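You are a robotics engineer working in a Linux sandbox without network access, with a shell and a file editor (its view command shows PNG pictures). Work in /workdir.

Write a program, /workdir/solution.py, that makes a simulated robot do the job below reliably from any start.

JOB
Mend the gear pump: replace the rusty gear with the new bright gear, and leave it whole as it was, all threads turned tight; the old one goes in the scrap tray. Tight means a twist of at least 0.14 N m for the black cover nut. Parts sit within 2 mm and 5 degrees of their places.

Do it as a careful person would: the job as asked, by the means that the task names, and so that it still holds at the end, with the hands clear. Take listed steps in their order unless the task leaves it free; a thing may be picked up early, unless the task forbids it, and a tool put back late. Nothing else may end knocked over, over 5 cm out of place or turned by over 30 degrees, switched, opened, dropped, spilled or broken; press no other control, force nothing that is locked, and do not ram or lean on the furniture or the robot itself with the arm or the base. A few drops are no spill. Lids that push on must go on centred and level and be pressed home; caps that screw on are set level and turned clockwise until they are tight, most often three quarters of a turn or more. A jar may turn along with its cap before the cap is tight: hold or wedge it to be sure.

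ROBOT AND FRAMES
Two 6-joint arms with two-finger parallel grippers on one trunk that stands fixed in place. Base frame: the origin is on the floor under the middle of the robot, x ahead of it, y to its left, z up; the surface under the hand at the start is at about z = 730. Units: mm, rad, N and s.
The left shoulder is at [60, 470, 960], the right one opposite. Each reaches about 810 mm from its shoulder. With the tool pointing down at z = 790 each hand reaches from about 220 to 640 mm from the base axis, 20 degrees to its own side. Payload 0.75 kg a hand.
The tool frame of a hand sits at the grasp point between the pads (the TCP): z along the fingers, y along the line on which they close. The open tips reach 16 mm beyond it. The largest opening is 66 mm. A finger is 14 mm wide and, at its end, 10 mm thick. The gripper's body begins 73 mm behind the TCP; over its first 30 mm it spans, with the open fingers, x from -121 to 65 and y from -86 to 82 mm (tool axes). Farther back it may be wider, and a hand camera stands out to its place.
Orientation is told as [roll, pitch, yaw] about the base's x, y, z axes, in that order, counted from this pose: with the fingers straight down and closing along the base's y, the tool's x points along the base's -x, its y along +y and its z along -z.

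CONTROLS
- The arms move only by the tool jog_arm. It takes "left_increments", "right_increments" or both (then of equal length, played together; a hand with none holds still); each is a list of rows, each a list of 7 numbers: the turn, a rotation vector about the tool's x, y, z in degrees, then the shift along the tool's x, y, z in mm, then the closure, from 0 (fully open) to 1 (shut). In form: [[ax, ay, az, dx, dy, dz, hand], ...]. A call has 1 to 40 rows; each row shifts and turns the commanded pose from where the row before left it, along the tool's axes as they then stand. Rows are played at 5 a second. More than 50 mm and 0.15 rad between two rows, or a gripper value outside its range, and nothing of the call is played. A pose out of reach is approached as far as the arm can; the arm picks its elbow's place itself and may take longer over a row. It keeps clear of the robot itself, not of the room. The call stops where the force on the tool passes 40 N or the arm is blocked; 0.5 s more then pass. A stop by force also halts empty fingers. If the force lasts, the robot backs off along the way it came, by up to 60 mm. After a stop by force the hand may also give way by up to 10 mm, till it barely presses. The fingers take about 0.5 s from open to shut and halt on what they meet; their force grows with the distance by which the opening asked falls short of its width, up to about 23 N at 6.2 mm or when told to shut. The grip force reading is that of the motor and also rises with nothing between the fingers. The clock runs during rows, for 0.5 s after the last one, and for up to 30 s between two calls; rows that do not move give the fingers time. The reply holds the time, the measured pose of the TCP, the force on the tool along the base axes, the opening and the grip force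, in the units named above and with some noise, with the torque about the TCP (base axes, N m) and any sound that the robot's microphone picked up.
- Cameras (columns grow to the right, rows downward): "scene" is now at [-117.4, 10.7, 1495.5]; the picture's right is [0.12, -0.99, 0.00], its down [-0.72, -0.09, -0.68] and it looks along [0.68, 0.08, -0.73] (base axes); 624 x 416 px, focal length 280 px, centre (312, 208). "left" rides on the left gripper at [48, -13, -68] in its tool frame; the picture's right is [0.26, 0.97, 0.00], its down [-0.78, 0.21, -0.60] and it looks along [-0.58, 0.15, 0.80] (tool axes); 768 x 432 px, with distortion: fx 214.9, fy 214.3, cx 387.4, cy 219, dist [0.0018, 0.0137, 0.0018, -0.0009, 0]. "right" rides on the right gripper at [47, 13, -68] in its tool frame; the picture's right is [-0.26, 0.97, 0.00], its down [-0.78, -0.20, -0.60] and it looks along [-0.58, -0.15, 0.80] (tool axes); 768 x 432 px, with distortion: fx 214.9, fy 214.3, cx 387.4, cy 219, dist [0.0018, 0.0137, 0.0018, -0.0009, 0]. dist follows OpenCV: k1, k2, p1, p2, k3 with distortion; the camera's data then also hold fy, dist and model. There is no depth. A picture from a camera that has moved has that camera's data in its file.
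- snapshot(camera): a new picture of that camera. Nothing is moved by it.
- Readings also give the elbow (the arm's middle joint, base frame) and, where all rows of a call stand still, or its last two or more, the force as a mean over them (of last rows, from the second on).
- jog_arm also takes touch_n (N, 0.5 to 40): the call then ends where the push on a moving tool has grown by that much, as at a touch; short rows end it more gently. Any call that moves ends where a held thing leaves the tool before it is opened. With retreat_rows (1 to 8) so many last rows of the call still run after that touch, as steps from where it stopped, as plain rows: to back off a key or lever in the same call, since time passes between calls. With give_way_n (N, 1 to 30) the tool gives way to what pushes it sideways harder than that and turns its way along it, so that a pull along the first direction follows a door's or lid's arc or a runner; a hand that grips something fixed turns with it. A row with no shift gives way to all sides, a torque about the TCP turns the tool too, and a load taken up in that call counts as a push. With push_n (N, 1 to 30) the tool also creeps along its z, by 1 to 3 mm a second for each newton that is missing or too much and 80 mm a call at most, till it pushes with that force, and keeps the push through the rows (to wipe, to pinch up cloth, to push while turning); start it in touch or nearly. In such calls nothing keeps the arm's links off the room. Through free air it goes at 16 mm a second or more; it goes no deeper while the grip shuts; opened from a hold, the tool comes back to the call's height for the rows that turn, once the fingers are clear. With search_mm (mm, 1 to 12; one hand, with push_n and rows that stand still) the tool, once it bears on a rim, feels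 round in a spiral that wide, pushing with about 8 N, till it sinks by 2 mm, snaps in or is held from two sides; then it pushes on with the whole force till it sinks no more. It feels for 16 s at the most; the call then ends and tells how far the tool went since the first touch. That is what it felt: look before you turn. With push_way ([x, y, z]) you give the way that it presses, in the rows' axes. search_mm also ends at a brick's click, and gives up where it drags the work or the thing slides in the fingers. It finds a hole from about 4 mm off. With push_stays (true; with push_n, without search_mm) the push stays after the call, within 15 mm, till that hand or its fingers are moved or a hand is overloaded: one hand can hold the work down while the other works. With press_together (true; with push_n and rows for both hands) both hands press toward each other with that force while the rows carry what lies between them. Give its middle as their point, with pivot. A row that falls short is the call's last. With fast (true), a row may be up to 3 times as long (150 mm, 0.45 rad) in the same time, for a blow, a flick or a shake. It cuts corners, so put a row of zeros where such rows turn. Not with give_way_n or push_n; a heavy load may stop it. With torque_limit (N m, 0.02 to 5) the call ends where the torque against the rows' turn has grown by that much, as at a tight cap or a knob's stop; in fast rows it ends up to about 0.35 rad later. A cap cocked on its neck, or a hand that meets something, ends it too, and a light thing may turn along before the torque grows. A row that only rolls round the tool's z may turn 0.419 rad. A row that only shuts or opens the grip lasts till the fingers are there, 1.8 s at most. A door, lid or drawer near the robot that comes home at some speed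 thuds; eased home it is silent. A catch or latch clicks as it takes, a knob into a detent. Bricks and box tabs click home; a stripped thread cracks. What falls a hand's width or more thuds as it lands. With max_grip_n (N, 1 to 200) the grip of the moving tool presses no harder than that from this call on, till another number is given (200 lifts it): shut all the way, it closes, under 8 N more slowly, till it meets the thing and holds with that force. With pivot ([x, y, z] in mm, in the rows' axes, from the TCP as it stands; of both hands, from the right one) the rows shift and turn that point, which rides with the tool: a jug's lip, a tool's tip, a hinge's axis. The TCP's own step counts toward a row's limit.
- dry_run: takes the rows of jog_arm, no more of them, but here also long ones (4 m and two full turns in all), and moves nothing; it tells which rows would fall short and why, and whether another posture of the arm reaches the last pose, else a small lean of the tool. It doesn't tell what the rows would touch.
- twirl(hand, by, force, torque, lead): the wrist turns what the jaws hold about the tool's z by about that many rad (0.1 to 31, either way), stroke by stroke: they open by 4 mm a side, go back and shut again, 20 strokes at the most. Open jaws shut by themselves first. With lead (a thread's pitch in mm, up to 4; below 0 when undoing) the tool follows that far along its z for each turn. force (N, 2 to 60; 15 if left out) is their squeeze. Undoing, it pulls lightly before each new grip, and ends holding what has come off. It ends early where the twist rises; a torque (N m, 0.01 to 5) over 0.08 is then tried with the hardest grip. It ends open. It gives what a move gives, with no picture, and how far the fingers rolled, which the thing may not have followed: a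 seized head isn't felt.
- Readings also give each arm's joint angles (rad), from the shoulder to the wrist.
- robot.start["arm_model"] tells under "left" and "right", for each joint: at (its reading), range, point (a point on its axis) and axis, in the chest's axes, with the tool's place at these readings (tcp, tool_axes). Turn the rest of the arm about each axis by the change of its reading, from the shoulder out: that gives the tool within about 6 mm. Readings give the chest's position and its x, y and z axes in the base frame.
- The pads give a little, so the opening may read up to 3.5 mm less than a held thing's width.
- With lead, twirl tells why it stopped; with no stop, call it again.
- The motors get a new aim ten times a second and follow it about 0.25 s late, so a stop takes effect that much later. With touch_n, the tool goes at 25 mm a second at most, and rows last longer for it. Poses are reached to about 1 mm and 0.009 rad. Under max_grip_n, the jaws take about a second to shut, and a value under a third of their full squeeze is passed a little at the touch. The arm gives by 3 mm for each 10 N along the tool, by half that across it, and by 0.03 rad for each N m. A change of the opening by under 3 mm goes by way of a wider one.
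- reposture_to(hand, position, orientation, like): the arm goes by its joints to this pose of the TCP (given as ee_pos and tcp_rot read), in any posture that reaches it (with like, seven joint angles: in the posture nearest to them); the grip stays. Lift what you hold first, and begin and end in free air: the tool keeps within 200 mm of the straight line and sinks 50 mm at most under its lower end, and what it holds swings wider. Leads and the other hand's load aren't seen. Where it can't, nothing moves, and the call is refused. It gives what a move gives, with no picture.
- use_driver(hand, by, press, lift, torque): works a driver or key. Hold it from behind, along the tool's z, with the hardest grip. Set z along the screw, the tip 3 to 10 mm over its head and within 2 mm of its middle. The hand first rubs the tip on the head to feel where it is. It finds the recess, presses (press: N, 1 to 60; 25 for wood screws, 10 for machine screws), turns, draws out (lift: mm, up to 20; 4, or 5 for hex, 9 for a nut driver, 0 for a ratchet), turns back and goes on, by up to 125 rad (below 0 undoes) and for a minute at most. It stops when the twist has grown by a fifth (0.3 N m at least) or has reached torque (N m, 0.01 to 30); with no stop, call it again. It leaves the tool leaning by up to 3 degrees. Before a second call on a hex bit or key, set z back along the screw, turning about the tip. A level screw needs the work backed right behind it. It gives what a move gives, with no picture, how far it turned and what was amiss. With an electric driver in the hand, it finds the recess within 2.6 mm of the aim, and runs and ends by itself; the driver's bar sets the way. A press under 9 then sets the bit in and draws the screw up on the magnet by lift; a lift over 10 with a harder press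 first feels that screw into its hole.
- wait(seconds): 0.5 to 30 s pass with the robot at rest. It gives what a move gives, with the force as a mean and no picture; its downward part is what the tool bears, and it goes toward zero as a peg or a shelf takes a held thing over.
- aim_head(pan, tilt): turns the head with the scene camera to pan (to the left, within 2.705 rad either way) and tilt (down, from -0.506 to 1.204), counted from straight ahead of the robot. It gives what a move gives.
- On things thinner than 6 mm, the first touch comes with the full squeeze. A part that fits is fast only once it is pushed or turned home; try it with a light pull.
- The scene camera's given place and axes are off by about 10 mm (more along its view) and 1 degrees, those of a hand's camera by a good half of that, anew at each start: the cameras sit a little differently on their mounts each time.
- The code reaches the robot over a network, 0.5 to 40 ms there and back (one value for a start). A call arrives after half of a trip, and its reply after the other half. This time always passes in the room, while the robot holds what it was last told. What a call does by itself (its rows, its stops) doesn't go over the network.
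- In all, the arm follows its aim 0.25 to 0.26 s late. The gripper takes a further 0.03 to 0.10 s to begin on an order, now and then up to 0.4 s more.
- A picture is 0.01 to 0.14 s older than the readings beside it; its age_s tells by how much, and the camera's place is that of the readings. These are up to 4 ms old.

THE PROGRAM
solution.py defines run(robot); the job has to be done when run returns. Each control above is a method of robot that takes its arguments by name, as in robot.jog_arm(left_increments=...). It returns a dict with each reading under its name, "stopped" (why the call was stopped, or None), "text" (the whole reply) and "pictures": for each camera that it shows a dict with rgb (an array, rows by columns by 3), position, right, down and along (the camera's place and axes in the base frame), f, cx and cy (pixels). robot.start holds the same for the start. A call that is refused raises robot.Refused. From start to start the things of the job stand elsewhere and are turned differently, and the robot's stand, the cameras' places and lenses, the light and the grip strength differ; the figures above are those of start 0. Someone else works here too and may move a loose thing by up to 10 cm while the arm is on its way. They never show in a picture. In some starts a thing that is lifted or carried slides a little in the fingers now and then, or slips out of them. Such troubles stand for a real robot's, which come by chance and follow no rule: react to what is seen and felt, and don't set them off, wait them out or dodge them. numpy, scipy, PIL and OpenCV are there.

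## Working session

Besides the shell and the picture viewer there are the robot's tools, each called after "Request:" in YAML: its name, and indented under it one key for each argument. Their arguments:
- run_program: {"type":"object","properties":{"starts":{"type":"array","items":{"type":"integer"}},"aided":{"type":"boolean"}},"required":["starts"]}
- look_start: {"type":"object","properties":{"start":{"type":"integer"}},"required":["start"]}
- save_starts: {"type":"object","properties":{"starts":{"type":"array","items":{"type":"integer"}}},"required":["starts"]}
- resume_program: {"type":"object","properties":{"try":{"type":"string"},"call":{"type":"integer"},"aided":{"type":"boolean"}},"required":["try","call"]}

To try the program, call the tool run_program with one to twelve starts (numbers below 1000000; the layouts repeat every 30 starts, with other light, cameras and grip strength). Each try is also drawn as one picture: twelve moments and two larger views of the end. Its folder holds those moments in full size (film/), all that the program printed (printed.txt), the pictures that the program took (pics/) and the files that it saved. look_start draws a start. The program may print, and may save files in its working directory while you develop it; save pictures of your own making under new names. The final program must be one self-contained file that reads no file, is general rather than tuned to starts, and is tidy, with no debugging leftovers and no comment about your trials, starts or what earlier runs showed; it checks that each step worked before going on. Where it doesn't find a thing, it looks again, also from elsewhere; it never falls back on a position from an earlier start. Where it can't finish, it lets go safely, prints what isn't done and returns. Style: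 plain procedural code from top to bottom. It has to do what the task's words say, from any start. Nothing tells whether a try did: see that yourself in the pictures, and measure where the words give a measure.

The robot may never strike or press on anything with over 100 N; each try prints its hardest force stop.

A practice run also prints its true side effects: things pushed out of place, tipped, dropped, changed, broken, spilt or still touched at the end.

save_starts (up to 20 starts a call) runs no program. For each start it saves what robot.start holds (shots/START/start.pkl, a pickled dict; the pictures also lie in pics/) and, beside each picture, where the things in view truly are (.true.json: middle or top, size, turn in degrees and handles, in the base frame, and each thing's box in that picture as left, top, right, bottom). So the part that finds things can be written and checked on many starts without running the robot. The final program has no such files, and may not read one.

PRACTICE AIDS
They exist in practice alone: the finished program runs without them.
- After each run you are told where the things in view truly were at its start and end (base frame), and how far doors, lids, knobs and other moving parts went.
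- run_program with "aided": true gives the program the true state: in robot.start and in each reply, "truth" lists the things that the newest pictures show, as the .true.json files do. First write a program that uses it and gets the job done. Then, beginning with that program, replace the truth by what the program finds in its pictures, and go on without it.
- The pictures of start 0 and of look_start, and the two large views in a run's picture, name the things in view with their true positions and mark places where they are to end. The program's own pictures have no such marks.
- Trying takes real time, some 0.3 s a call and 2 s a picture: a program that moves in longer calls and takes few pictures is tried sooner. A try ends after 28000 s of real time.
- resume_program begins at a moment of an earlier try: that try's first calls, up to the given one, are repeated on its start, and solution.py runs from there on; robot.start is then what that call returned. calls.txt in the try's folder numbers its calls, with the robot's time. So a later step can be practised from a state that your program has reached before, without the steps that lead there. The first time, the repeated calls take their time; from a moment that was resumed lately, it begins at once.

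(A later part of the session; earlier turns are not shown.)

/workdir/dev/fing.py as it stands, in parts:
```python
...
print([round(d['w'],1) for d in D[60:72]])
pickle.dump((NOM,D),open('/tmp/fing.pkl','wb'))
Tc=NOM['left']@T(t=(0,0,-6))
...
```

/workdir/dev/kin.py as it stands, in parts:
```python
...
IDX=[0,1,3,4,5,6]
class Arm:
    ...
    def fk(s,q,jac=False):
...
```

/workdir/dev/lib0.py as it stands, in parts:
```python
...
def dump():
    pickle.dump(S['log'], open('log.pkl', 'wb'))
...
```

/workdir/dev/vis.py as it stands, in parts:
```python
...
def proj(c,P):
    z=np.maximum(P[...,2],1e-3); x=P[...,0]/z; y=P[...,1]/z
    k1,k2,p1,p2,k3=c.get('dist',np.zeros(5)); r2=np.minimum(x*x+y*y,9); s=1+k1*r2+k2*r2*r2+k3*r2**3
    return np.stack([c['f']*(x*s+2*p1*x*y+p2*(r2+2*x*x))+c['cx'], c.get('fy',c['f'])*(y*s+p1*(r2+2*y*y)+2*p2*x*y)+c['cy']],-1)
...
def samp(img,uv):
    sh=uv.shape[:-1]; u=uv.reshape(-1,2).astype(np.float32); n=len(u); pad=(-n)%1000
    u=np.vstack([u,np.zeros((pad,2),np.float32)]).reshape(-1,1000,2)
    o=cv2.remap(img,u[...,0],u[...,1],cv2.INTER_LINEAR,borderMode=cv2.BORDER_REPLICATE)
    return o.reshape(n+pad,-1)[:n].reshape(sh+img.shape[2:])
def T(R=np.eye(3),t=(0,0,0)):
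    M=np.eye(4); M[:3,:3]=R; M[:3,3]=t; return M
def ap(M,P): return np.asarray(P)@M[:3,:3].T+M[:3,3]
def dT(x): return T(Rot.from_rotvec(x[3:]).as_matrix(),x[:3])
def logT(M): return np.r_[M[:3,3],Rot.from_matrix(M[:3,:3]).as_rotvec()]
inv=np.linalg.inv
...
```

```bash
cd /workdir; cat > dev/fing2.py <<'EOF'
import sys; sys.path.insert(0,'dev')
from kin import *; from vis import *
from scipy.optimize import least_squares
from scipy.sparse import lil_matrix
np.set_printoptions(precision=3,suppress=True,linewidth=200)
NOM,D=pickle.load(open('/tmp/fing.pkl','rb'))
def lines(m,w):
    xn,xf,zt,y0,ya,ax,ay,cx,cy=m
    o=[]
    for s in (-1,1):
        h=w/2+y0
        o.append((np.array([xn,s*(h+ya),zt]),np.array([ax,s*ay,-1]),np.arange(2,34,1.5),s))
        o.append((np.array([xn,s*h,zt]),np.array([xf-xn,0,0]),np.linspace(.2,.8,8),-s))
        o.append((np.array([xf,s*h,zt]),np.array([cx,s*cy,-1]),np.arange(3,44,2.),-s))
    P=np.vstack([p+np.outer(t,d) for p,d,t,s in o]); Dn=np.vstack([np.tile(d/np.linalg.norm(d)*s,(len(t),1)) for p,d,t,s in o])
    return P,Dn
def pn(Tc,P,Dn):
    I=inv(Tc); u=proj(K,ap(I,P)); v=proj(K,ap(I,P+.1*Dn))-u; v/=np.linalg.norm(v,axis=1)[:,None]
    return u,np.c_[v[:,1],-v[:,0]]
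def mount(h,x): return T(Rot.from_rotvec(x[3:]).as_matrix()@NOM[h][:3,:3],NOM[h][:3,3]+x[:3])
# manual init
obs=[(65.8,[(310.3,169.3),(310.3,188),(447.3,201.3),(439,216.3)],[(230,187),(236,330),(530,253),(457,330)]),
     (12.9,[(367.7,182),(363.7,200),(395.7,189),(390,206)],[(267,221),(324,330),(495,269),(391,330)])]
def r0(v):
    m=v[:9]; Tc=mount('left',np.r_[v[9:12],0,0,0]); r=[]
    for w,c,e in obs:
        xn,xf,zt,y0,ya,ax,ay,cx,cy=m; h=w/2+y0
        P=np.array([[xn,-h,zt],[xf,-h,zt],[xn,h,zt],[xf,h,zt]]); r+=list((proj(K,ap(inv(Tc),P))-c).ravel())
        for (p,d),q in zip([([xn,-h-ya,zt],[ax,-ay,-1]),([xf,-h,zt],[cx,-cy,-1]),([xn,h+ya,zt],[ax,ay,-1]),([xf,h,zt],[cx,cy,-1])],e):
            a=ap(inv(Tc),np.array([p,np.add(p,np.multiply(d,30))])); n=np.cross(a[0],a[1]); n/=np.linalg.norm(n[:2]); r.append(n@ray(K,q)[0]*215)
    return np.r_[r,(m[2]-16)*10,(m[0]+m[1])*10,m[4]-1,m[8]*10]
v=least_squares(r0,[4.5,-4.5,16,0,1,.3,.3,-.1,0,0,0,0]); print(v.x,v.fun); m=v.x[:9]
keys=sorted(set(d['key'] for d in D)); X={}
for d in D: d['g']=np.log(d['rgb'].astype(np.float32).mean(2)+10)
def coarse(d):
    P,Dn=lines(m,d['w']); g=cv2.GaussianBlur(d['g'],(0,0),1.5); best=np.zeros(3)
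    for step,n in ((2,8),(.7,3)):
        G=best+np.stack(np.meshgrid(*[np.arange(-n,n+1)*step]*3),-1).reshape(-1,3)
        Pc=(P[None]-(NOM[d['h']][:3,3]+G)[:,None])@NOM[d['h']][:3,:3]; u=proj(K,Pc); v=proj(K,Pc+.1*Dn@NOM[d['h']][:3,:3])-u; v/=np.linalg.norm(v,axis=-1)[...,None]; nn=np.stack([v[...,1],-v[...,0]],-1)
        k=2+step
        sc=np.clip(samp(g,u+k*nn)-samp(g,u-k*nn),-.3,.7).mean(1); best=G[sc.argmax()]
    return best,sc.max()
for d in D[:60]:
    b,sc=coarse(d); X[d['key']]=np.r_[b,0,0,0]; print(d['key'],b,round(float(sc),2),end='; ')
def measure(d,L):
    P,Dn=lines(m,d['w']); u,n=pn(mount(d['h'],X[d['key']]),P,Dn); s=np.arange(-L-2,L+2.01,.25)
    pr=samp(d['rgb'].astype(np.float32).mean(2),u[:,None]+s[None,:,None]*n[:,None]); g=gaussian_filter1d(pr,3,order=1,axis=1)*4
    i=g[:,8:-8].argmax(1)+8; k=np.arange(len(u)); a,b,c=g[k,i-1],g[k,i],g[k,i+1]
    o=s[i]+.25*np.clip(.5*(a-c)/(a-2*b+c-1e-9),-1,1); d['q']=u+o[:,None]*n; d['n']=n; d['wt']=(b>6)*1.
def res(v):
    r=[]
    for d in D:
        k=keys.index(d['key']); P,_=lines(v[:9],d['w']); u=proj(K,ap(inv(mount(d['h'],v[9+6*k:15+6*k])),P)); r.append(((u-d['q'])*d['n']).sum(1)*d['wt'])
    x=v[9:].reshape(-1,6)
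    return np.concatenate(r+[(x/[4,4,4,.01,.01,.01]).ravel()*.4])
for L in (5,3,2):
    for d in D: measure(d,L)
    v0=np.r_[m,np.concatenate([X[k] for k in keys])]; n=len(D[0]['q'])
    Sp=lil_matrix((len(res(v0)),len(v0)))
    for i,d in enumerate(D):
        k=keys.index(d['key']); Sp[i*n:i*n+n,:9]=1; Sp[i*n:i*n+n,9+6*k:15+6*k]=1
    for j in range(len(v0)-9): Sp[len(D)*n+j,9+j]=1
    from scipy.optimize._numdiff import approx_derivative, group_columns
    v=v0.copy(); grp=group_columns(Sp)
    for it in range(8):
        r=res(v); J=approx_derivative(res,v,sparsity=(Sp,grp),method='2-point').tocsr(); w=1/(1+(r/.4)**2); w[len(D)*n:]=1
        H=(J.T@J.multiply(w[:,None])).toarray(); v=v-np.linalg.solve(H+1e-9*np.eye(len(v)),J.T@(w*r))
    m=v[:9]; x=v[9:].reshape(-1,6); X=dict(zip(keys,x))
    print('\n',m,np.median(abs(r)),x.mean(0),x.std(0), np.sqrt(np.diag(np.linalg.inv(H)))[:15]*.3)
    print(np.median(r[:len(D)*n].reshape(len(D),n),0).round(2))
pickle.dump((m,X),open('/tmp/fm.pkl','wb'))
ims=[]
for d in D[0:60:5]:
    im=cv2.resize(d['rgb'][100:360,200:580,::-1],None,fx=1.6,fy=1.6); u,n=pn(mount(d['h'],X[d['key']]),*lines(m,d['w']))
    for p in u: cv2.circle(im,tuple(((p-[200,100]+.5)*1.6-.5).round().astype(int).tolist()),1,(0,255,0),-1)
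    ims.append(im)
cv2.imwrite('/tmp/a.png',np.vstack([np.hstack(ims[i:i+3]) for i in range(0,12,3)]))
EOF
time python3 dev/fing2.py
```

```text
[ 4.962 -4.962 16.     0.56  -0.2    0.183  0.475 -0.354  0.087  5.353  2.182 -8.328] [ 0.871  0.123 -0.2    0.049 -0.562  0.016 -0.012  0.355 -3.655 -0.349 -2.403 -0.556  0.368  0.779  0.326 -0.016  0.69   0.442  0.961 -0.037  0.566  0.451 -0.117  0.453 -0.    -0.    -1.2    0.873]
(0, 'left') [ 4.7  2.7 -8.7] 0.62; (0, 'right') [-2.7  2.6 -2.6] 0.45; (1, 'left') [-10.    2.   13.3] 0.61; (1, 'right') [-4.  -0.6 -2.7] 0.63; (2, 'left') [-1.3 -0.7 -0.7] 0.6; (2, 'right') [-2.7 -1.3  0.7] 0.53; (3, 'left') [-8.7  6.  -0.6] 0.57; (3, 'right') [-3.3  3.3 -2.7] 0.47; (4, 'left') [-8.7 -6.7  0.7] 0.54; (4, 'right') [ -5.3   1.3 -10. ] 0.55; (5, 'left') [-4.7 -4.   4.1] 0.54; (5, 'right') [-8.   0.  -0.6] 0.49; (6, 'left') [  0.6  -6.  -13.9] 0.59; (6, 'right') [ -1.4   2.  -13.9] 0.53; (7, 'left') [-7.4  0.   1.4] 0.55; (7, 'right') [4.7 5.3 1.9] 0.59; (8, 'left') [ 3.3  2.  -6.6] 0.61; (8, 'right') [-10.7   2.   -0.6] 0.46; (9, 'left') [-11.3   2.7   6.6] 0.53; (9, 'right') [-6.  -1.3  5.3] 0.49; (10, 'left') [ 4.  -2.  -4.7] 0.52; (10, 'right') [ 11.3  -4.7 -10. ] 0.66; (11, 'left') [-3.3  1.3  8. ] 0.6; (11, 'right') [-14.   -1.3   2.7] 0.48; (12, 'left') [-11.3  -6.    0.6] 0.53; (12, 'right') [-0.7 -2.  -8.6] 0.5; (13, 'left') [-2.7  6.   1.4] 0.61; (13, 'right') [-4.7 -0.7 -1.3] 0.51; (14, 'left') [ 0.  6. -4.] 0.61; (14, 'right') [ 0.  -2.7 -7.4] 0.57; (15, 'left') [-4.7  4.  -3.9] 0.56; (15, 'right') [ 0.7 -2.  -6.1] 0.63; (16, 'left') [ 1.3 -0.7  2. ] 0.62; (16, 'right') [-10.    4.   -3.3] 0.51; (17, 'left') [-8.   2.7  1.3] 0.59; (17, 'right') [-5.3  0.7 -7.4] 0.55; (18, 'left') [-4.  -0.7 -6. ] 0.53; (18, 'right') [-10.7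   5.3  11.4] 0.5; (19, 'left') [ 0.7  2.  -4.1] 0.6; (19, 'right') [-2.  -2.  -6.7] 0.5; (20, 'left') [-0.7  1.3 -3.9] 0.59; (20, 'right') [-4.   2.7  3.3] 0.56; (21, 'left') [-8. -4. -4.] 0.46; (21, 'right') [-4.7  4.  -9.3] 0.54; (22, 'left') [-10.7  -7.3   0.1] 0.49; (22, 'right') [-10.    6.    8.7] 0.48; (23, 'left') [-16.7  -3.3   2.7] 0.48; (23, 'right') [-3.3  2.   2.6] 0.49; (24, 'left') [ 0.   0.7 -8. ] 0.57; (24, 'right') [-4.   1.3 -4. ] 0.52; (25, 'left') [-6.7  7.3  2. ] 0.59; (25, 'right') [-2.  -4.7 -1.3] 0.54; (26, 'left') [-6.7 -0.7 -2. ] 0.48; (26, 'right') [-6.7 -2.  -7.3] 0.59; (27, 'left') [-8.   5.3  4. ] 0.52; (27, 'right') [-8.  -5.3  6.7] 0.49; (28, 'left') [-2.7 -1.3 -2.6] 0.58; (28, 'right') [-8.   3.3  8.7] 0.45; (29, 'left') [-9.3 -2.7  9.9] 0.54; (29, 'right') [-4.7 -1.3 16. ] 0.59; 
 [ 9.473 -0.347 15.452 -0.032  2.019  0.201  0.434 -0.362  0.1  ] 0.09341543463149263 [ 0.     0.178 -0.    -0.002 -0.    -0.001] [4.983 3.434 6.236 0.006 0.006 0.006] [0.396 0.396 0.391 0.012 0.06  0.001 0.003 0.002 0.001 0.393 0.098 0.395 0.001 0.001 0.001]
[ 0.05 -0.02 -0.02 -0.01 -0.01 -0.01  0.   -0.01 -0.   -0.    0.   -0.   -0.    0.    0.    0.    0.    0.    0.    0.    0.    0.    0.    0.    0.    0.   -0.   -0.   -0.01 -0.04  0.    0.    0.
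  0.    0.01  0.    0.01  0.   -0.01 -0.    0.02  0.01  0.01 -0.01 -0.    0.01 -0.02 -0.04 -0.01 -0.02 -0.    0.18  0.    0.    0.    0.    0.    0.    0.    0.    0.    0.    0.    0.    0.   -0.
 -0.    0.   -0.    0.   -0.01  0.    0.    0.01  0.    0.    0.    0.    0.    0.   -0.01 -0.03 -0.04 -0.02 -0.01 -0.02 -0.01 -0.    0.   -0.02  0.01  0.   -0.03  0.01  0.   -0.    0.    0.    0.02
  0.    0.    0.  ]

 [ 9.504 -0.321 15.461 -0.054  2.041  0.201  0.434 -0.363  0.101] 0.08505353977993388 [ 0.     0.191  0.    -0.002 -0.    -0.001] [4.979 3.458 6.27  0.005 0.006 0.006] [0.396 0.396 0.391 0.011 0.055 0.001 0.003 0.002 0.001 0.393 0.097 0.395 0.001 0.001 0.001]
[ 0.    0.    0.    0.02  0.    0.    0.    0.   -0.01  0.   -0.    0.    0.    0.    0.    0.    0.    0.    0.    0.    0.    0.    0.    0.    0.    0.   -0.    0.   -0.02 -0.02  0.    0.03  0.
  0.02  0.01  0.    0.   -0.01  0.03  0.01  0.   -0.    0.02 -0.02 -0.01  0.   -0.01  0.01  0.   -0.01 -0.    0.    0.    0.    0.    0.    0.    0.    0.    0.   -0.    0.    0.    0.    0.   -0.01
  0.01  0.    0.    0.   -0.01  0.    0.    0.    0.    0.03  0.    0.    0.   -0.   -0.01 -0.04 -0.04 -0.03 -0.02 -0.01 -0.    0.01 -0.01  0.   -0.01  0.   -0.01 -0.01  0.    0.    0.    0.    0.02
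 -0.    0.    0.02]

 [ 9.489 -0.325 15.463 -0.057  2.08   0.201  0.433 -0.363  0.101] 0.08322753676441844 [-0.     0.192  0.    -0.002 -0.    -0.001] [4.981 3.453 6.281 0.005 0.006 0.006] [0.396 0.396 0.391 0.011 0.055 0.001 0.003 0.002 0.001 0.393 0.097 0.395 0.001 0.001 0.001]
[ 0.01  0.01  0.01  0.02  0.    0.    0.    0.    0.    0.    0.    0.    0.    0.    0.    0.    0.    0.    0.    0.    0.    0.    0.    0.    0.   -0.01  0.    0.   -0.02 -0.02  0.    0.02  0.
  0.01  0.    0.    0.    0.    0.04  0.01  0.01  0.02  0.01 -0.03 -0.01  0.01 -0.01  0.01  0.   -0.01  0.01  0.    0.    0.    0.    0.    0.    0.    0.    0.    0.    0.    0.    0.    0.   -0.01
  0.    0.    0.    0.    0.    0.    0.    0.02  0.    0.03  0.    0.    0.    0.   -0.02 -0.04 -0.03 -0.03 -0.01 -0.01 -0.    0.01 -0.   -0.   -0.01 -0.02 -0.01 -0.01 -0.01  0.    0.01 -0.01  0.01
 -0.    0.    0.02]
real	0m33.421s
user	0m33.204s
sys	0m0.915s
```

View /tmp/a.png

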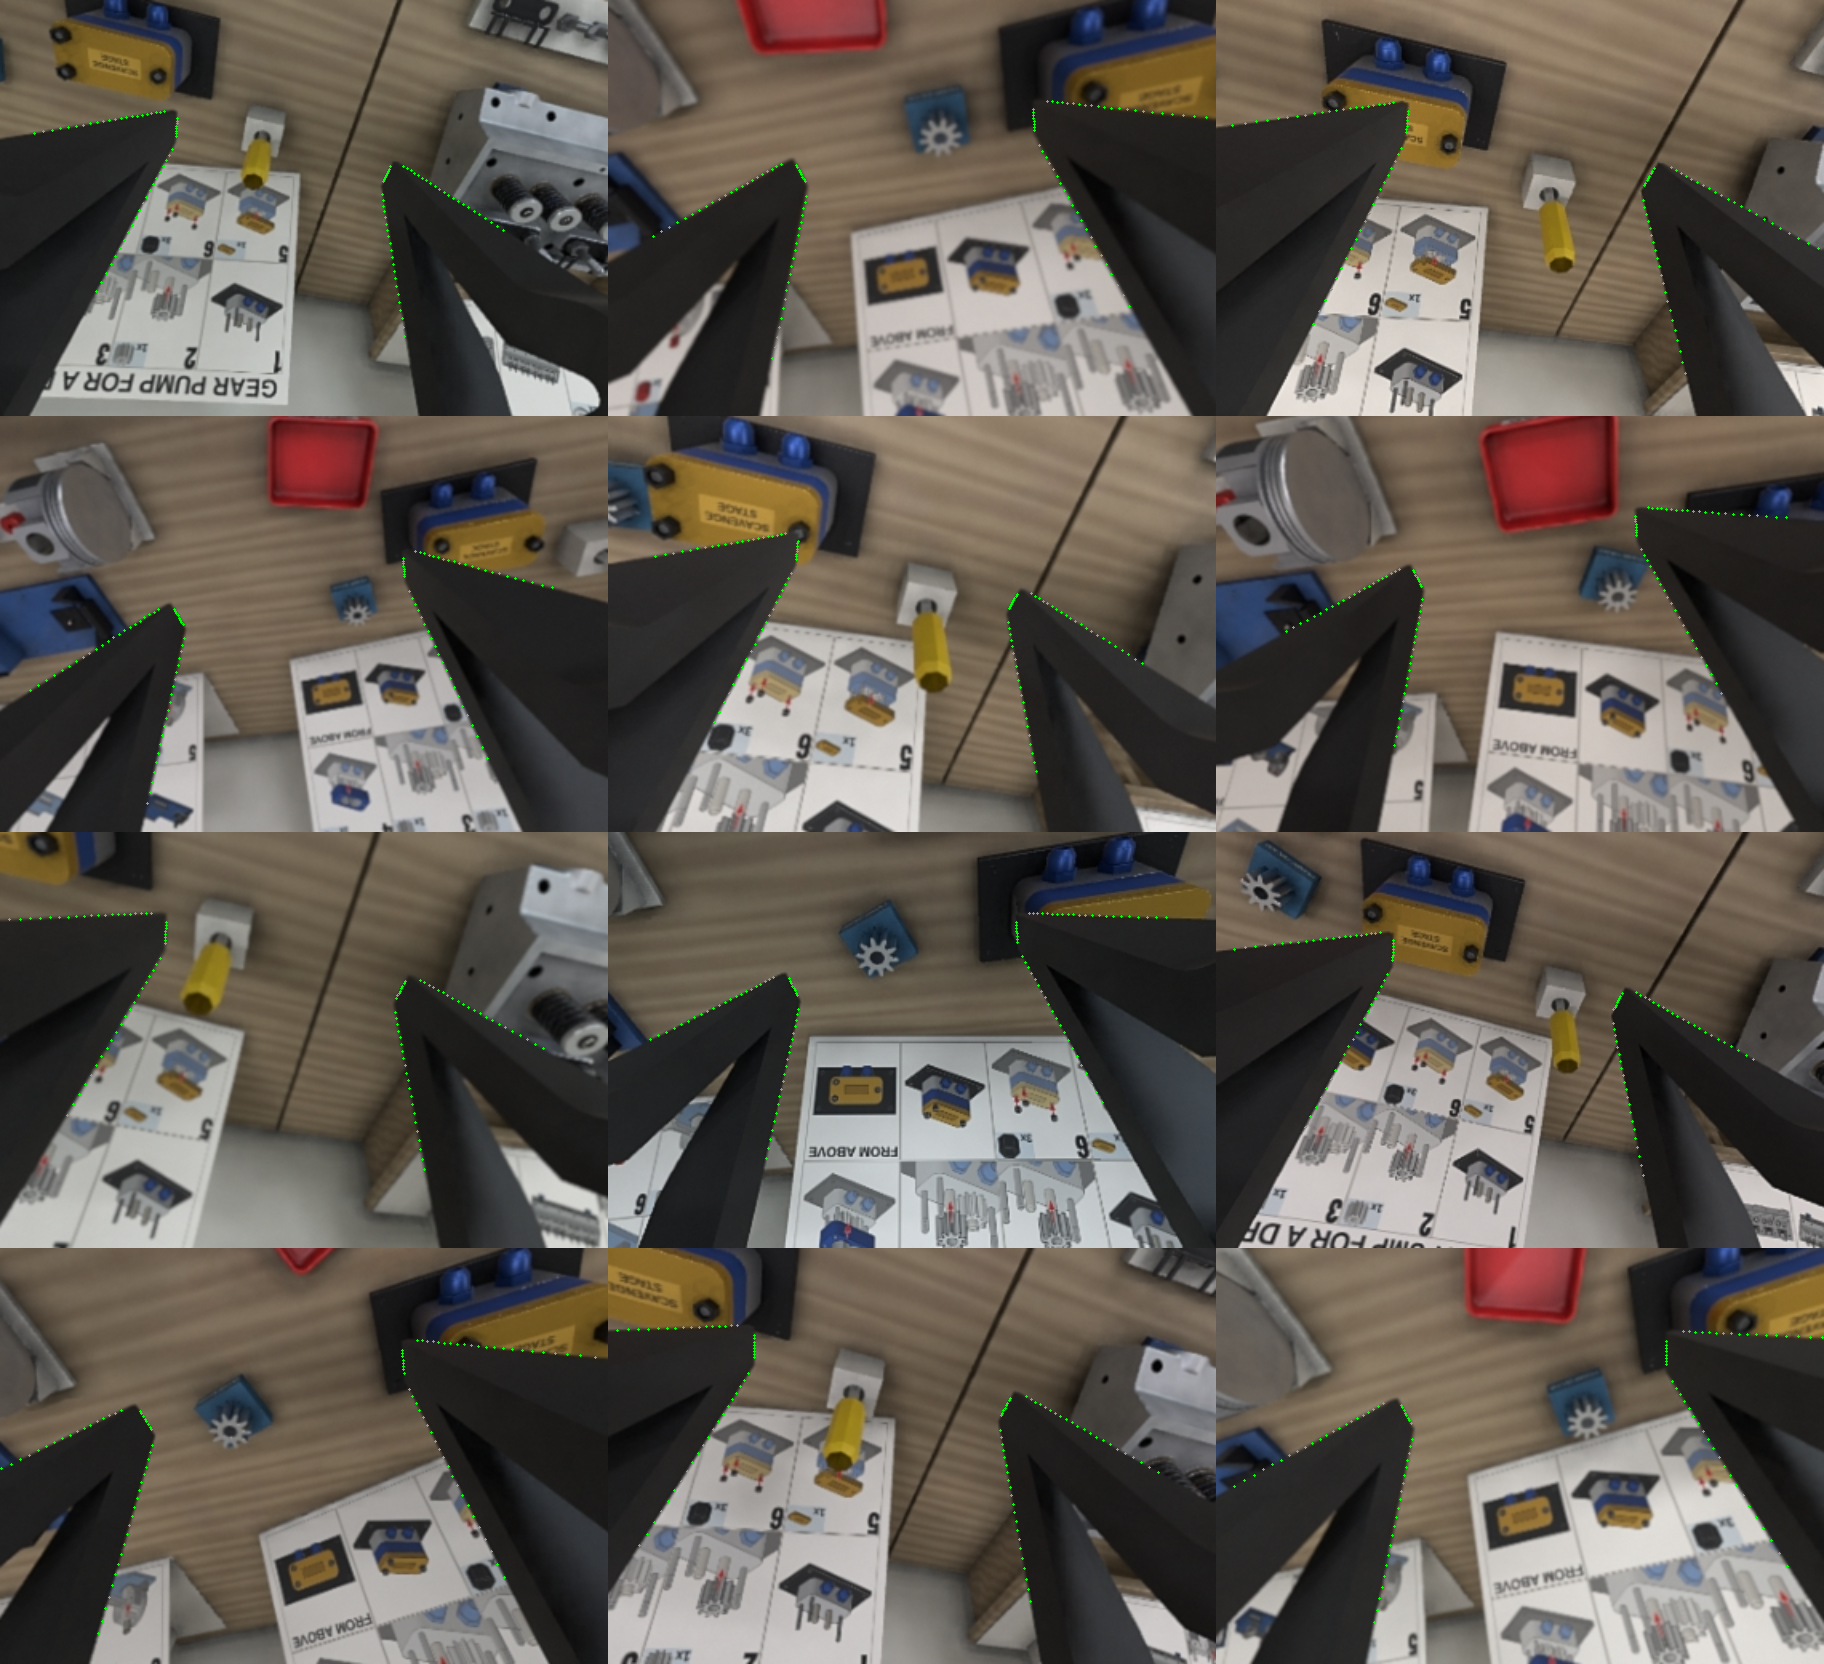

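```bash
cd /workdir; cat >> dev/vis.py <<'EOF'

NOMS={}
for _h,_s in (('left',1),('right',-1)):
    NOMS[_h]=T(Rot.from_matrix(np.array([[.256*_s,-.776,-.577],[.967,.205*_s,.153*_s],[0,-.597,.803]])).as_matrix(),[47.4,-12.5*_s,-67.6])
FM=[9.49,-0.325,15.8,-0.057,2.08,0.201,0.433,-0.363,0.101]
def finger_edges(w):
    xn,xf,zt,y0,ya,ax,ay,cx,cy=FM; P=[];D=[];O=[]
    for s in (-1,1):
        h=w/2+y0
        for p,d,t,o in (([xn,s*(h+ya),zt],[ax,s*ay,-1],np.arange(2,34,1.5),[1,s,1]),([xn,s*h,zt],[xf-xn,0,0],np.linspace(.2,.8,8),[0,-s*.3,1]),([xf,s*h,zt],[cx,s*cy,-1],np.arange(3,44,2.),[-1,-s,0])):
            P.append(np.array(p)+np.outer(t,d)); D.append(np.tile(d,(len(t),1))); O.append(np.tile(o,(len(t),1)))
    return np.vstack(P),np.vstack(D),np.vstack(O)
def finger_mask(c,mount,w,grow=3):
    xn,xf,zt,y0,ya,ax,ay,cx,cy=FM; m=np.zeros((432,768),np.uint8); I=inv(mount)
    for s in (-1,1):
        h=w/2+y0; t=np.arange(0,75,3.)
        a=ap(I,np.array([xn,s*(h+ya),zt])+np.outer(t,[ax,s*ay,-1])); b=ap(I,np.array([xf,s*h,zt])+np.outer(t,[cx,s*cy,-1])); n=ap(I,np.array([xn,s*h,zt])+np.outer(t,[ax,s*cy,-1]))
        u=proj(c,np.vstack([x[x[:,2]>.3*np.hypot(x[:,0],x[:,1])] for x in (a,b,n)]))
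        u=np.vstack([u,[u[0,0]+s*300,600]])
        cv2.fillConvexPoly(m,cv2.convexHull(u.round().astype(np.int32)),1)
    return cv2.dilate(m,np.ones((2*grow+1,)*2,np.uint8))
def rrect(hx,hy,r,step=3.,c=(0,0)):
    P=[];N=[]
    for k,(sx,sy) in enumerate(((1,1),(-1,1),(-1,-1),(1,-1))):
        if r>0:
            a=(k+(np.arange(6)+.5)/6)*np.pi/2; n=np.c_[np.cos(a),np.sin(a)]; P.append([sx*(hx-r),sy*(hy-r)]+r*n); N.append(n)
        n=np.array([[0,1],[-1,0],[0,-1],[1,0]][k]); L=(hx if k%2==0 else hy); cnt=int(step[k%2]) if hasattr(step,'__len__') else int(2*(L-r)/step)
        t=(np.arange(cnt)+.5)/cnt*2-1; t=t*(L-r-(0 if r else 1.5)); P.append(n*[hx,hy]+np.outer(t,[-n[1],n[0]])); N.append(np.tile(n,(cnt,1)))
    return np.vstack(P)+c,np.vstack(N)
def outline(P,N,z0,z1,eye):
    near=((eye[:2]-P)*N).sum(1)>0; z=np.where(near,z0,z1)
    return np.c_[P,z],np.c_[-N[:,1],N[:,0],0*z],np.c_[N,np.where(near,-1,1)]
def pn(c,M,P,D,O):
    Q=ap(M,P); u=proj(c,Q); v=proj(c,Q+.05*D@M[:3,:3].T)-u; v/=np.linalg.norm(v,axis=1)[:,None]+1e-12; n=np.c_[v[:,1],-v[:,0]]
    o=proj(c,Q+.05*O@M[:3,:3].T)-u
    return u,n*np.where((n*o).sum(1)<0,-1,1)[:,None]
def sig(x): return 1/(1+np.exp(-np.clip(x,-30,30)))
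def m_gold(c): return sig(((np.minimum(c[...,0],1.3*c[...,1])-c[...,2])/(c[...,0]+12)-.5)/.04)
def m_blue(c): return sig(((c[...,2]-c[...,0])/(c[...,2]+12)-.35)/.05)
def search(img,u,n,L,score):
    s=np.arange(-L-3,L+3.01,.5); t=np.c_[-n[:,1],n[:,0]]
    pr=sum(samp(img,u[:,None]+k*t[:,None]+s[None,:,None]*n[:,None]) for k in (-1,0,1))/3
    g=np.linalg.norm(gaussian_filter1d(pr,1.4,order=1,axis=1),axis=2)*2
    mid=g[:,6:-6]; peak=(mid>=g[:,5:-7])&(mid>g[:,7:-5])
    sc=peak*np.minimum(mid,12)*score(pr[:,1:-11],pr[:,11:-1])*np.exp(-.5*(s[6:-6]/L)**2)
    i=sc.argmax(1); k=np.arange(len(u)); a,b,c=g[k,i+5],g[k,i+6],g[k,i+7]
    o=s[i+6]+.5*np.clip(.5*(a-c)/np.minimum(a-2*b+c,-1e-6),-1,1)
    return u+o[:,None]*n,sc[k,i]>1.5
SC={'gold':lambda a,b:m_gold(a)*(1-m_gold(b)),'blue':lambda a,b:m_blue(a)*(1-m_blue(b)),
    'dark':lambda a,b:sig((b.sum(-1)/(a.sum(-1)+10)-1.35)/.08),'label':lambda a,b:m_gold(b)*m_gold(a)*sig((a.sum(-1)/(b.sum(-1)+10)-1.03)/.02)*2,
    'plate':lambda a,b:sig((b[...,0]/(a[...,0]+3)-1.25)/.08)*(1-m_gold(b))*(1-m_blue(a))*(1-m_blue(b))}
def solve(c,M,P,q,n,wt,M0=None,sd=None,scale=.5,it=5):
    for _ in range(it):
        Q=ap(M,P); r=((proj(c,Q)-q)*n).sum(1)
        J=np.stack([((proj(c,ap(M@dT(d),P))-q)*n).sum(1)-r for d in np.eye(6)*[.01,.01,.01,1e-4,1e-4,1e-4]],1)/[.01,.01,.01,1e-4,1e-4,1e-4]
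        w=wt/(1+(r/scale)**2)/scale**2; H=J.T@(J*w[:,None]); b=J.T@(w*r)
        if M0 is not None: H=H+np.diag(1/sd**2); b=b+logT(inv(M0)@M)/sd**2
        M=M@dT(-np.linalg.solve(H,b))
    return M,r,H
def inside(mask,u,b=5):
    ok=(u[:,0]>b)&(u[:,0]<mask.shape[1]-b-1)&(u[:,1]>b)&(u[:,1]<mask.shape[0]-b-1); i=u.round().astype(int)*ok[:,None]
    return ok&(mask[i[:,1],i[:,0]]==0)
EOF
cat > dev/pump1.py <<'EOF'
import sys; sys.path.insert(0,'dev')
from kin import *; from vis import *
np.set_printoptions(precision=3,suppress=True,linewidth=200)
_,X=pickle.load(open('/tmp/fm.pkl','rb')); NOM,_=pickle.load(open('/tmp/fing.pkl','rb'))
def mount(h,x): return T(Rot.from_rotvec(x[3:]).as_matrix()@NOM[h][:3,:3],NOM[h][:3,3]+x[:3]+[0,0,.34])
D=[]
for s in range(3):
    L=pickle.load(open(f'runs/006_start{s}/log.pkl','rb')); A=Arm(L[0][1],'left')
    for t,r in L:
        if 'left_ee_pos' in r: last=r
        if t=='pump':
            q=np.array(last['left_joint angles'])[IDX]; p,R=A.fk(q); mo=mount('left',X[(s,'left')])
            D.append(dict(s=s,img=r['pictures']['left']['rgb'].astype(np.float32),q=q,fk=T(R,p),mo=mo,mask=finger_mask(K,mo,66),M=inv(T(R,p)@mo)@T(t=(425,70.5,730))))
# params: cover hx,hy,r ; plate hx,hy,cx,cy,th ; label hx,hy,cx,cy ; ztop, zcov, zhou
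par=np.array([29,55.5,11, 45,75,0,0,8, 12,25,0,0, 91,76,48.])
def model(p,M,parts):
    eye=inv(M)[:3,3]; o=[]
    if 'gold' in parts: o.append(('gold',*outline(*rrect(p[0],p[1],p[2],(12,28)),p[13],p[12],eye)))
    if 'blue' in parts:
        P,Dd,O=outline(*rrect(p[0],p[1],p[2],(12,28)),p[14],p[13],eye); k=O[:,2]<0; o.append(('blue',P[k],Dd[k],O[k]))
    if 'plate' in parts: o.append(('plate',*outline(*rrect(p[3],p[4],0,(24,36),p[5:7]),0,p[7],eye)))
    if 'label' in parts: o.append(('label',*outline(*rrect(p[8],p[9],0,(6,14),p[10:12]),p[12],p[12],eye)))
    return o
def meas(d,p,parts,L):
    M=d['M']; out=[]
    P,_=rrect(p[0]+1,p[1]+1,p[2]); hull=d['mask'].copy()
    nut=d['mask'].copy()
    for c in ((0,45.5),(-17.5,-43.5),(17.5,-43.5)):
        a=np.arange(12)*np.pi/6; C=np.c_[c[0]+8*np.cos(a),c[1]+8*np.sin(a)]
        cv2.fillConvexPoly(nut,cv2.convexHull(proj(K,ap(M,np.vstack([np.c_[C,0*a+91],np.c_[C,0*a+103]]))).astype(np.int32)),1)
    hull=nut.copy()
    cv2.fillConvexPoly(hull,cv2.convexHull(proj(K,ap(M,np.vstack([np.c_[P,0*P[:,0]+8],np.c_[P,0*P[:,0]+91]]))).astype(np.int32)),1)
    hull=cv2.dilate(hull,np.ones((3,3)))
    for kind,P,Dd,O in model(p,M,parts):
        u,n=pn(K,M,P,Dd,O); q,ok=search(d['img'],u,n,L,SC[kind]); m=hull if kind=='plate' else nut
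        out.append((P,q,n,ok&inside(m,u)&inside(d['mask'],q)))
    d['P'],d['u'],d['n'],d['ok']=[np.concatenate(x) for x in zip(*out)]; d['Mm']=M
def draw(d,p,parts):
    im=cv2.resize(d['img'][:300,180:580,::-1].astype(np.uint8),None,fx=1.2,fy=1.2)
    u=proj(K,ap(d['M'],np.vstack([x[1] for x in model(p,d['M'],parts)])))
    for a,ok in zip(u,d['ok']): cv2.circle(im,tuple(((a-[180,0]+.5)*1.2-.5).round().astype(int).tolist()),1,(0,255,0) if ok else (0,0,255),-1)
    return im
if __name__=='__main__':
    for d in D:
        M0=d['M']=d['M']; sd=np.array([10,10,10,.06,.06,.06]); C=T(t=(0,0,91))
        for L in (25,15,8,4,3):
            meas(d,par,['gold','blue'],L); M,r,H=solve(K,d['M']@C,d['P']-[0,0,91],d['u'],d['n'],d['ok']*1.,M0@C,sd,L/5); d['M']=M@inv(C)
        meas(d,par,['gold','blue','plate','label'],6)
    cv2.imwrite('/tmp/a.png',np.vstack([np.hstack([draw(d,par,['gold','blue','plate','label']) for d in D[i:i+4]]) for i in range(0,16,4)]))
    pickle.dump([d['M'] for d in D],open('/tmp/M.pkl','wb'))
EOF
time python3 dev/pump1.py
```

```text
Traceback (most recent call last):
  File "/workdir/dev/pump1.py", line 47, in <module>
    meas(d,par,['gold','blue'],L); M,r,H=solve(K,d['M']@C,d['P']-[0,0,91],d['u'],d['n'],d['ok']*1.,M0@C,sd,L/5); d['M']=M@inv(C)
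    ~~~~^^^^^^^^^^^^^^^^^^^^^^^^^
  File "/workdir/dev/pump1.py", line 35, in meas
    u,n=pn(K,M,P,Dd,O); q,ok=search(d['img'],u,n,L,SC[kind]); m=hull if kind=='plate' else nut
                             ~~~~~~^^^^^^^^^^^^^^^^^^^^^^^^^
  File "/workdir/dev/vis.py", line 66, in search
    pr=sum(samp(img,u[:,None]+k*t[:,None]+s[None,:,None]*n[:,None]) for k in (-1,0,1))/3
       ~~~^^^^^^^^^^^^^^^^^^^^^^^^^^^^^^^^^^^^^^^^^^^^^^^^^^^^^^^^^^^^^^^^^^^^^^^^^^^^
  File "/workdir/dev/vis.py", line 66, in <genexpr>
    pr=sum(samp(img,u[:,None]+k*t[:,None]+s[None,:,None]*n[:,None]) for k in (-1,0,1))/3
           ~~~~^^^^^^^^^^^^^^^^^^^^^^^^^^^^^^^^^^^^^^^^^^^^^^^^^^^^
  File "/workdir/dev/vis.py", line 16, in samp
    o=cv2.remap(img,u[...,0],u[...,1],cv2.INTER_LINEAR,borderMode=cv2.BORDER_REPLICATE)
cv2.error: OpenCV(4.12.0) /io/opencv/modules/imgproc/src/imgwarp.cpp:1703: error: (-215:Assertion failed) !_map1.empty() in function 'remap'


real	0m6.035s
user	0m3.679s
sys	0m0.836s
```

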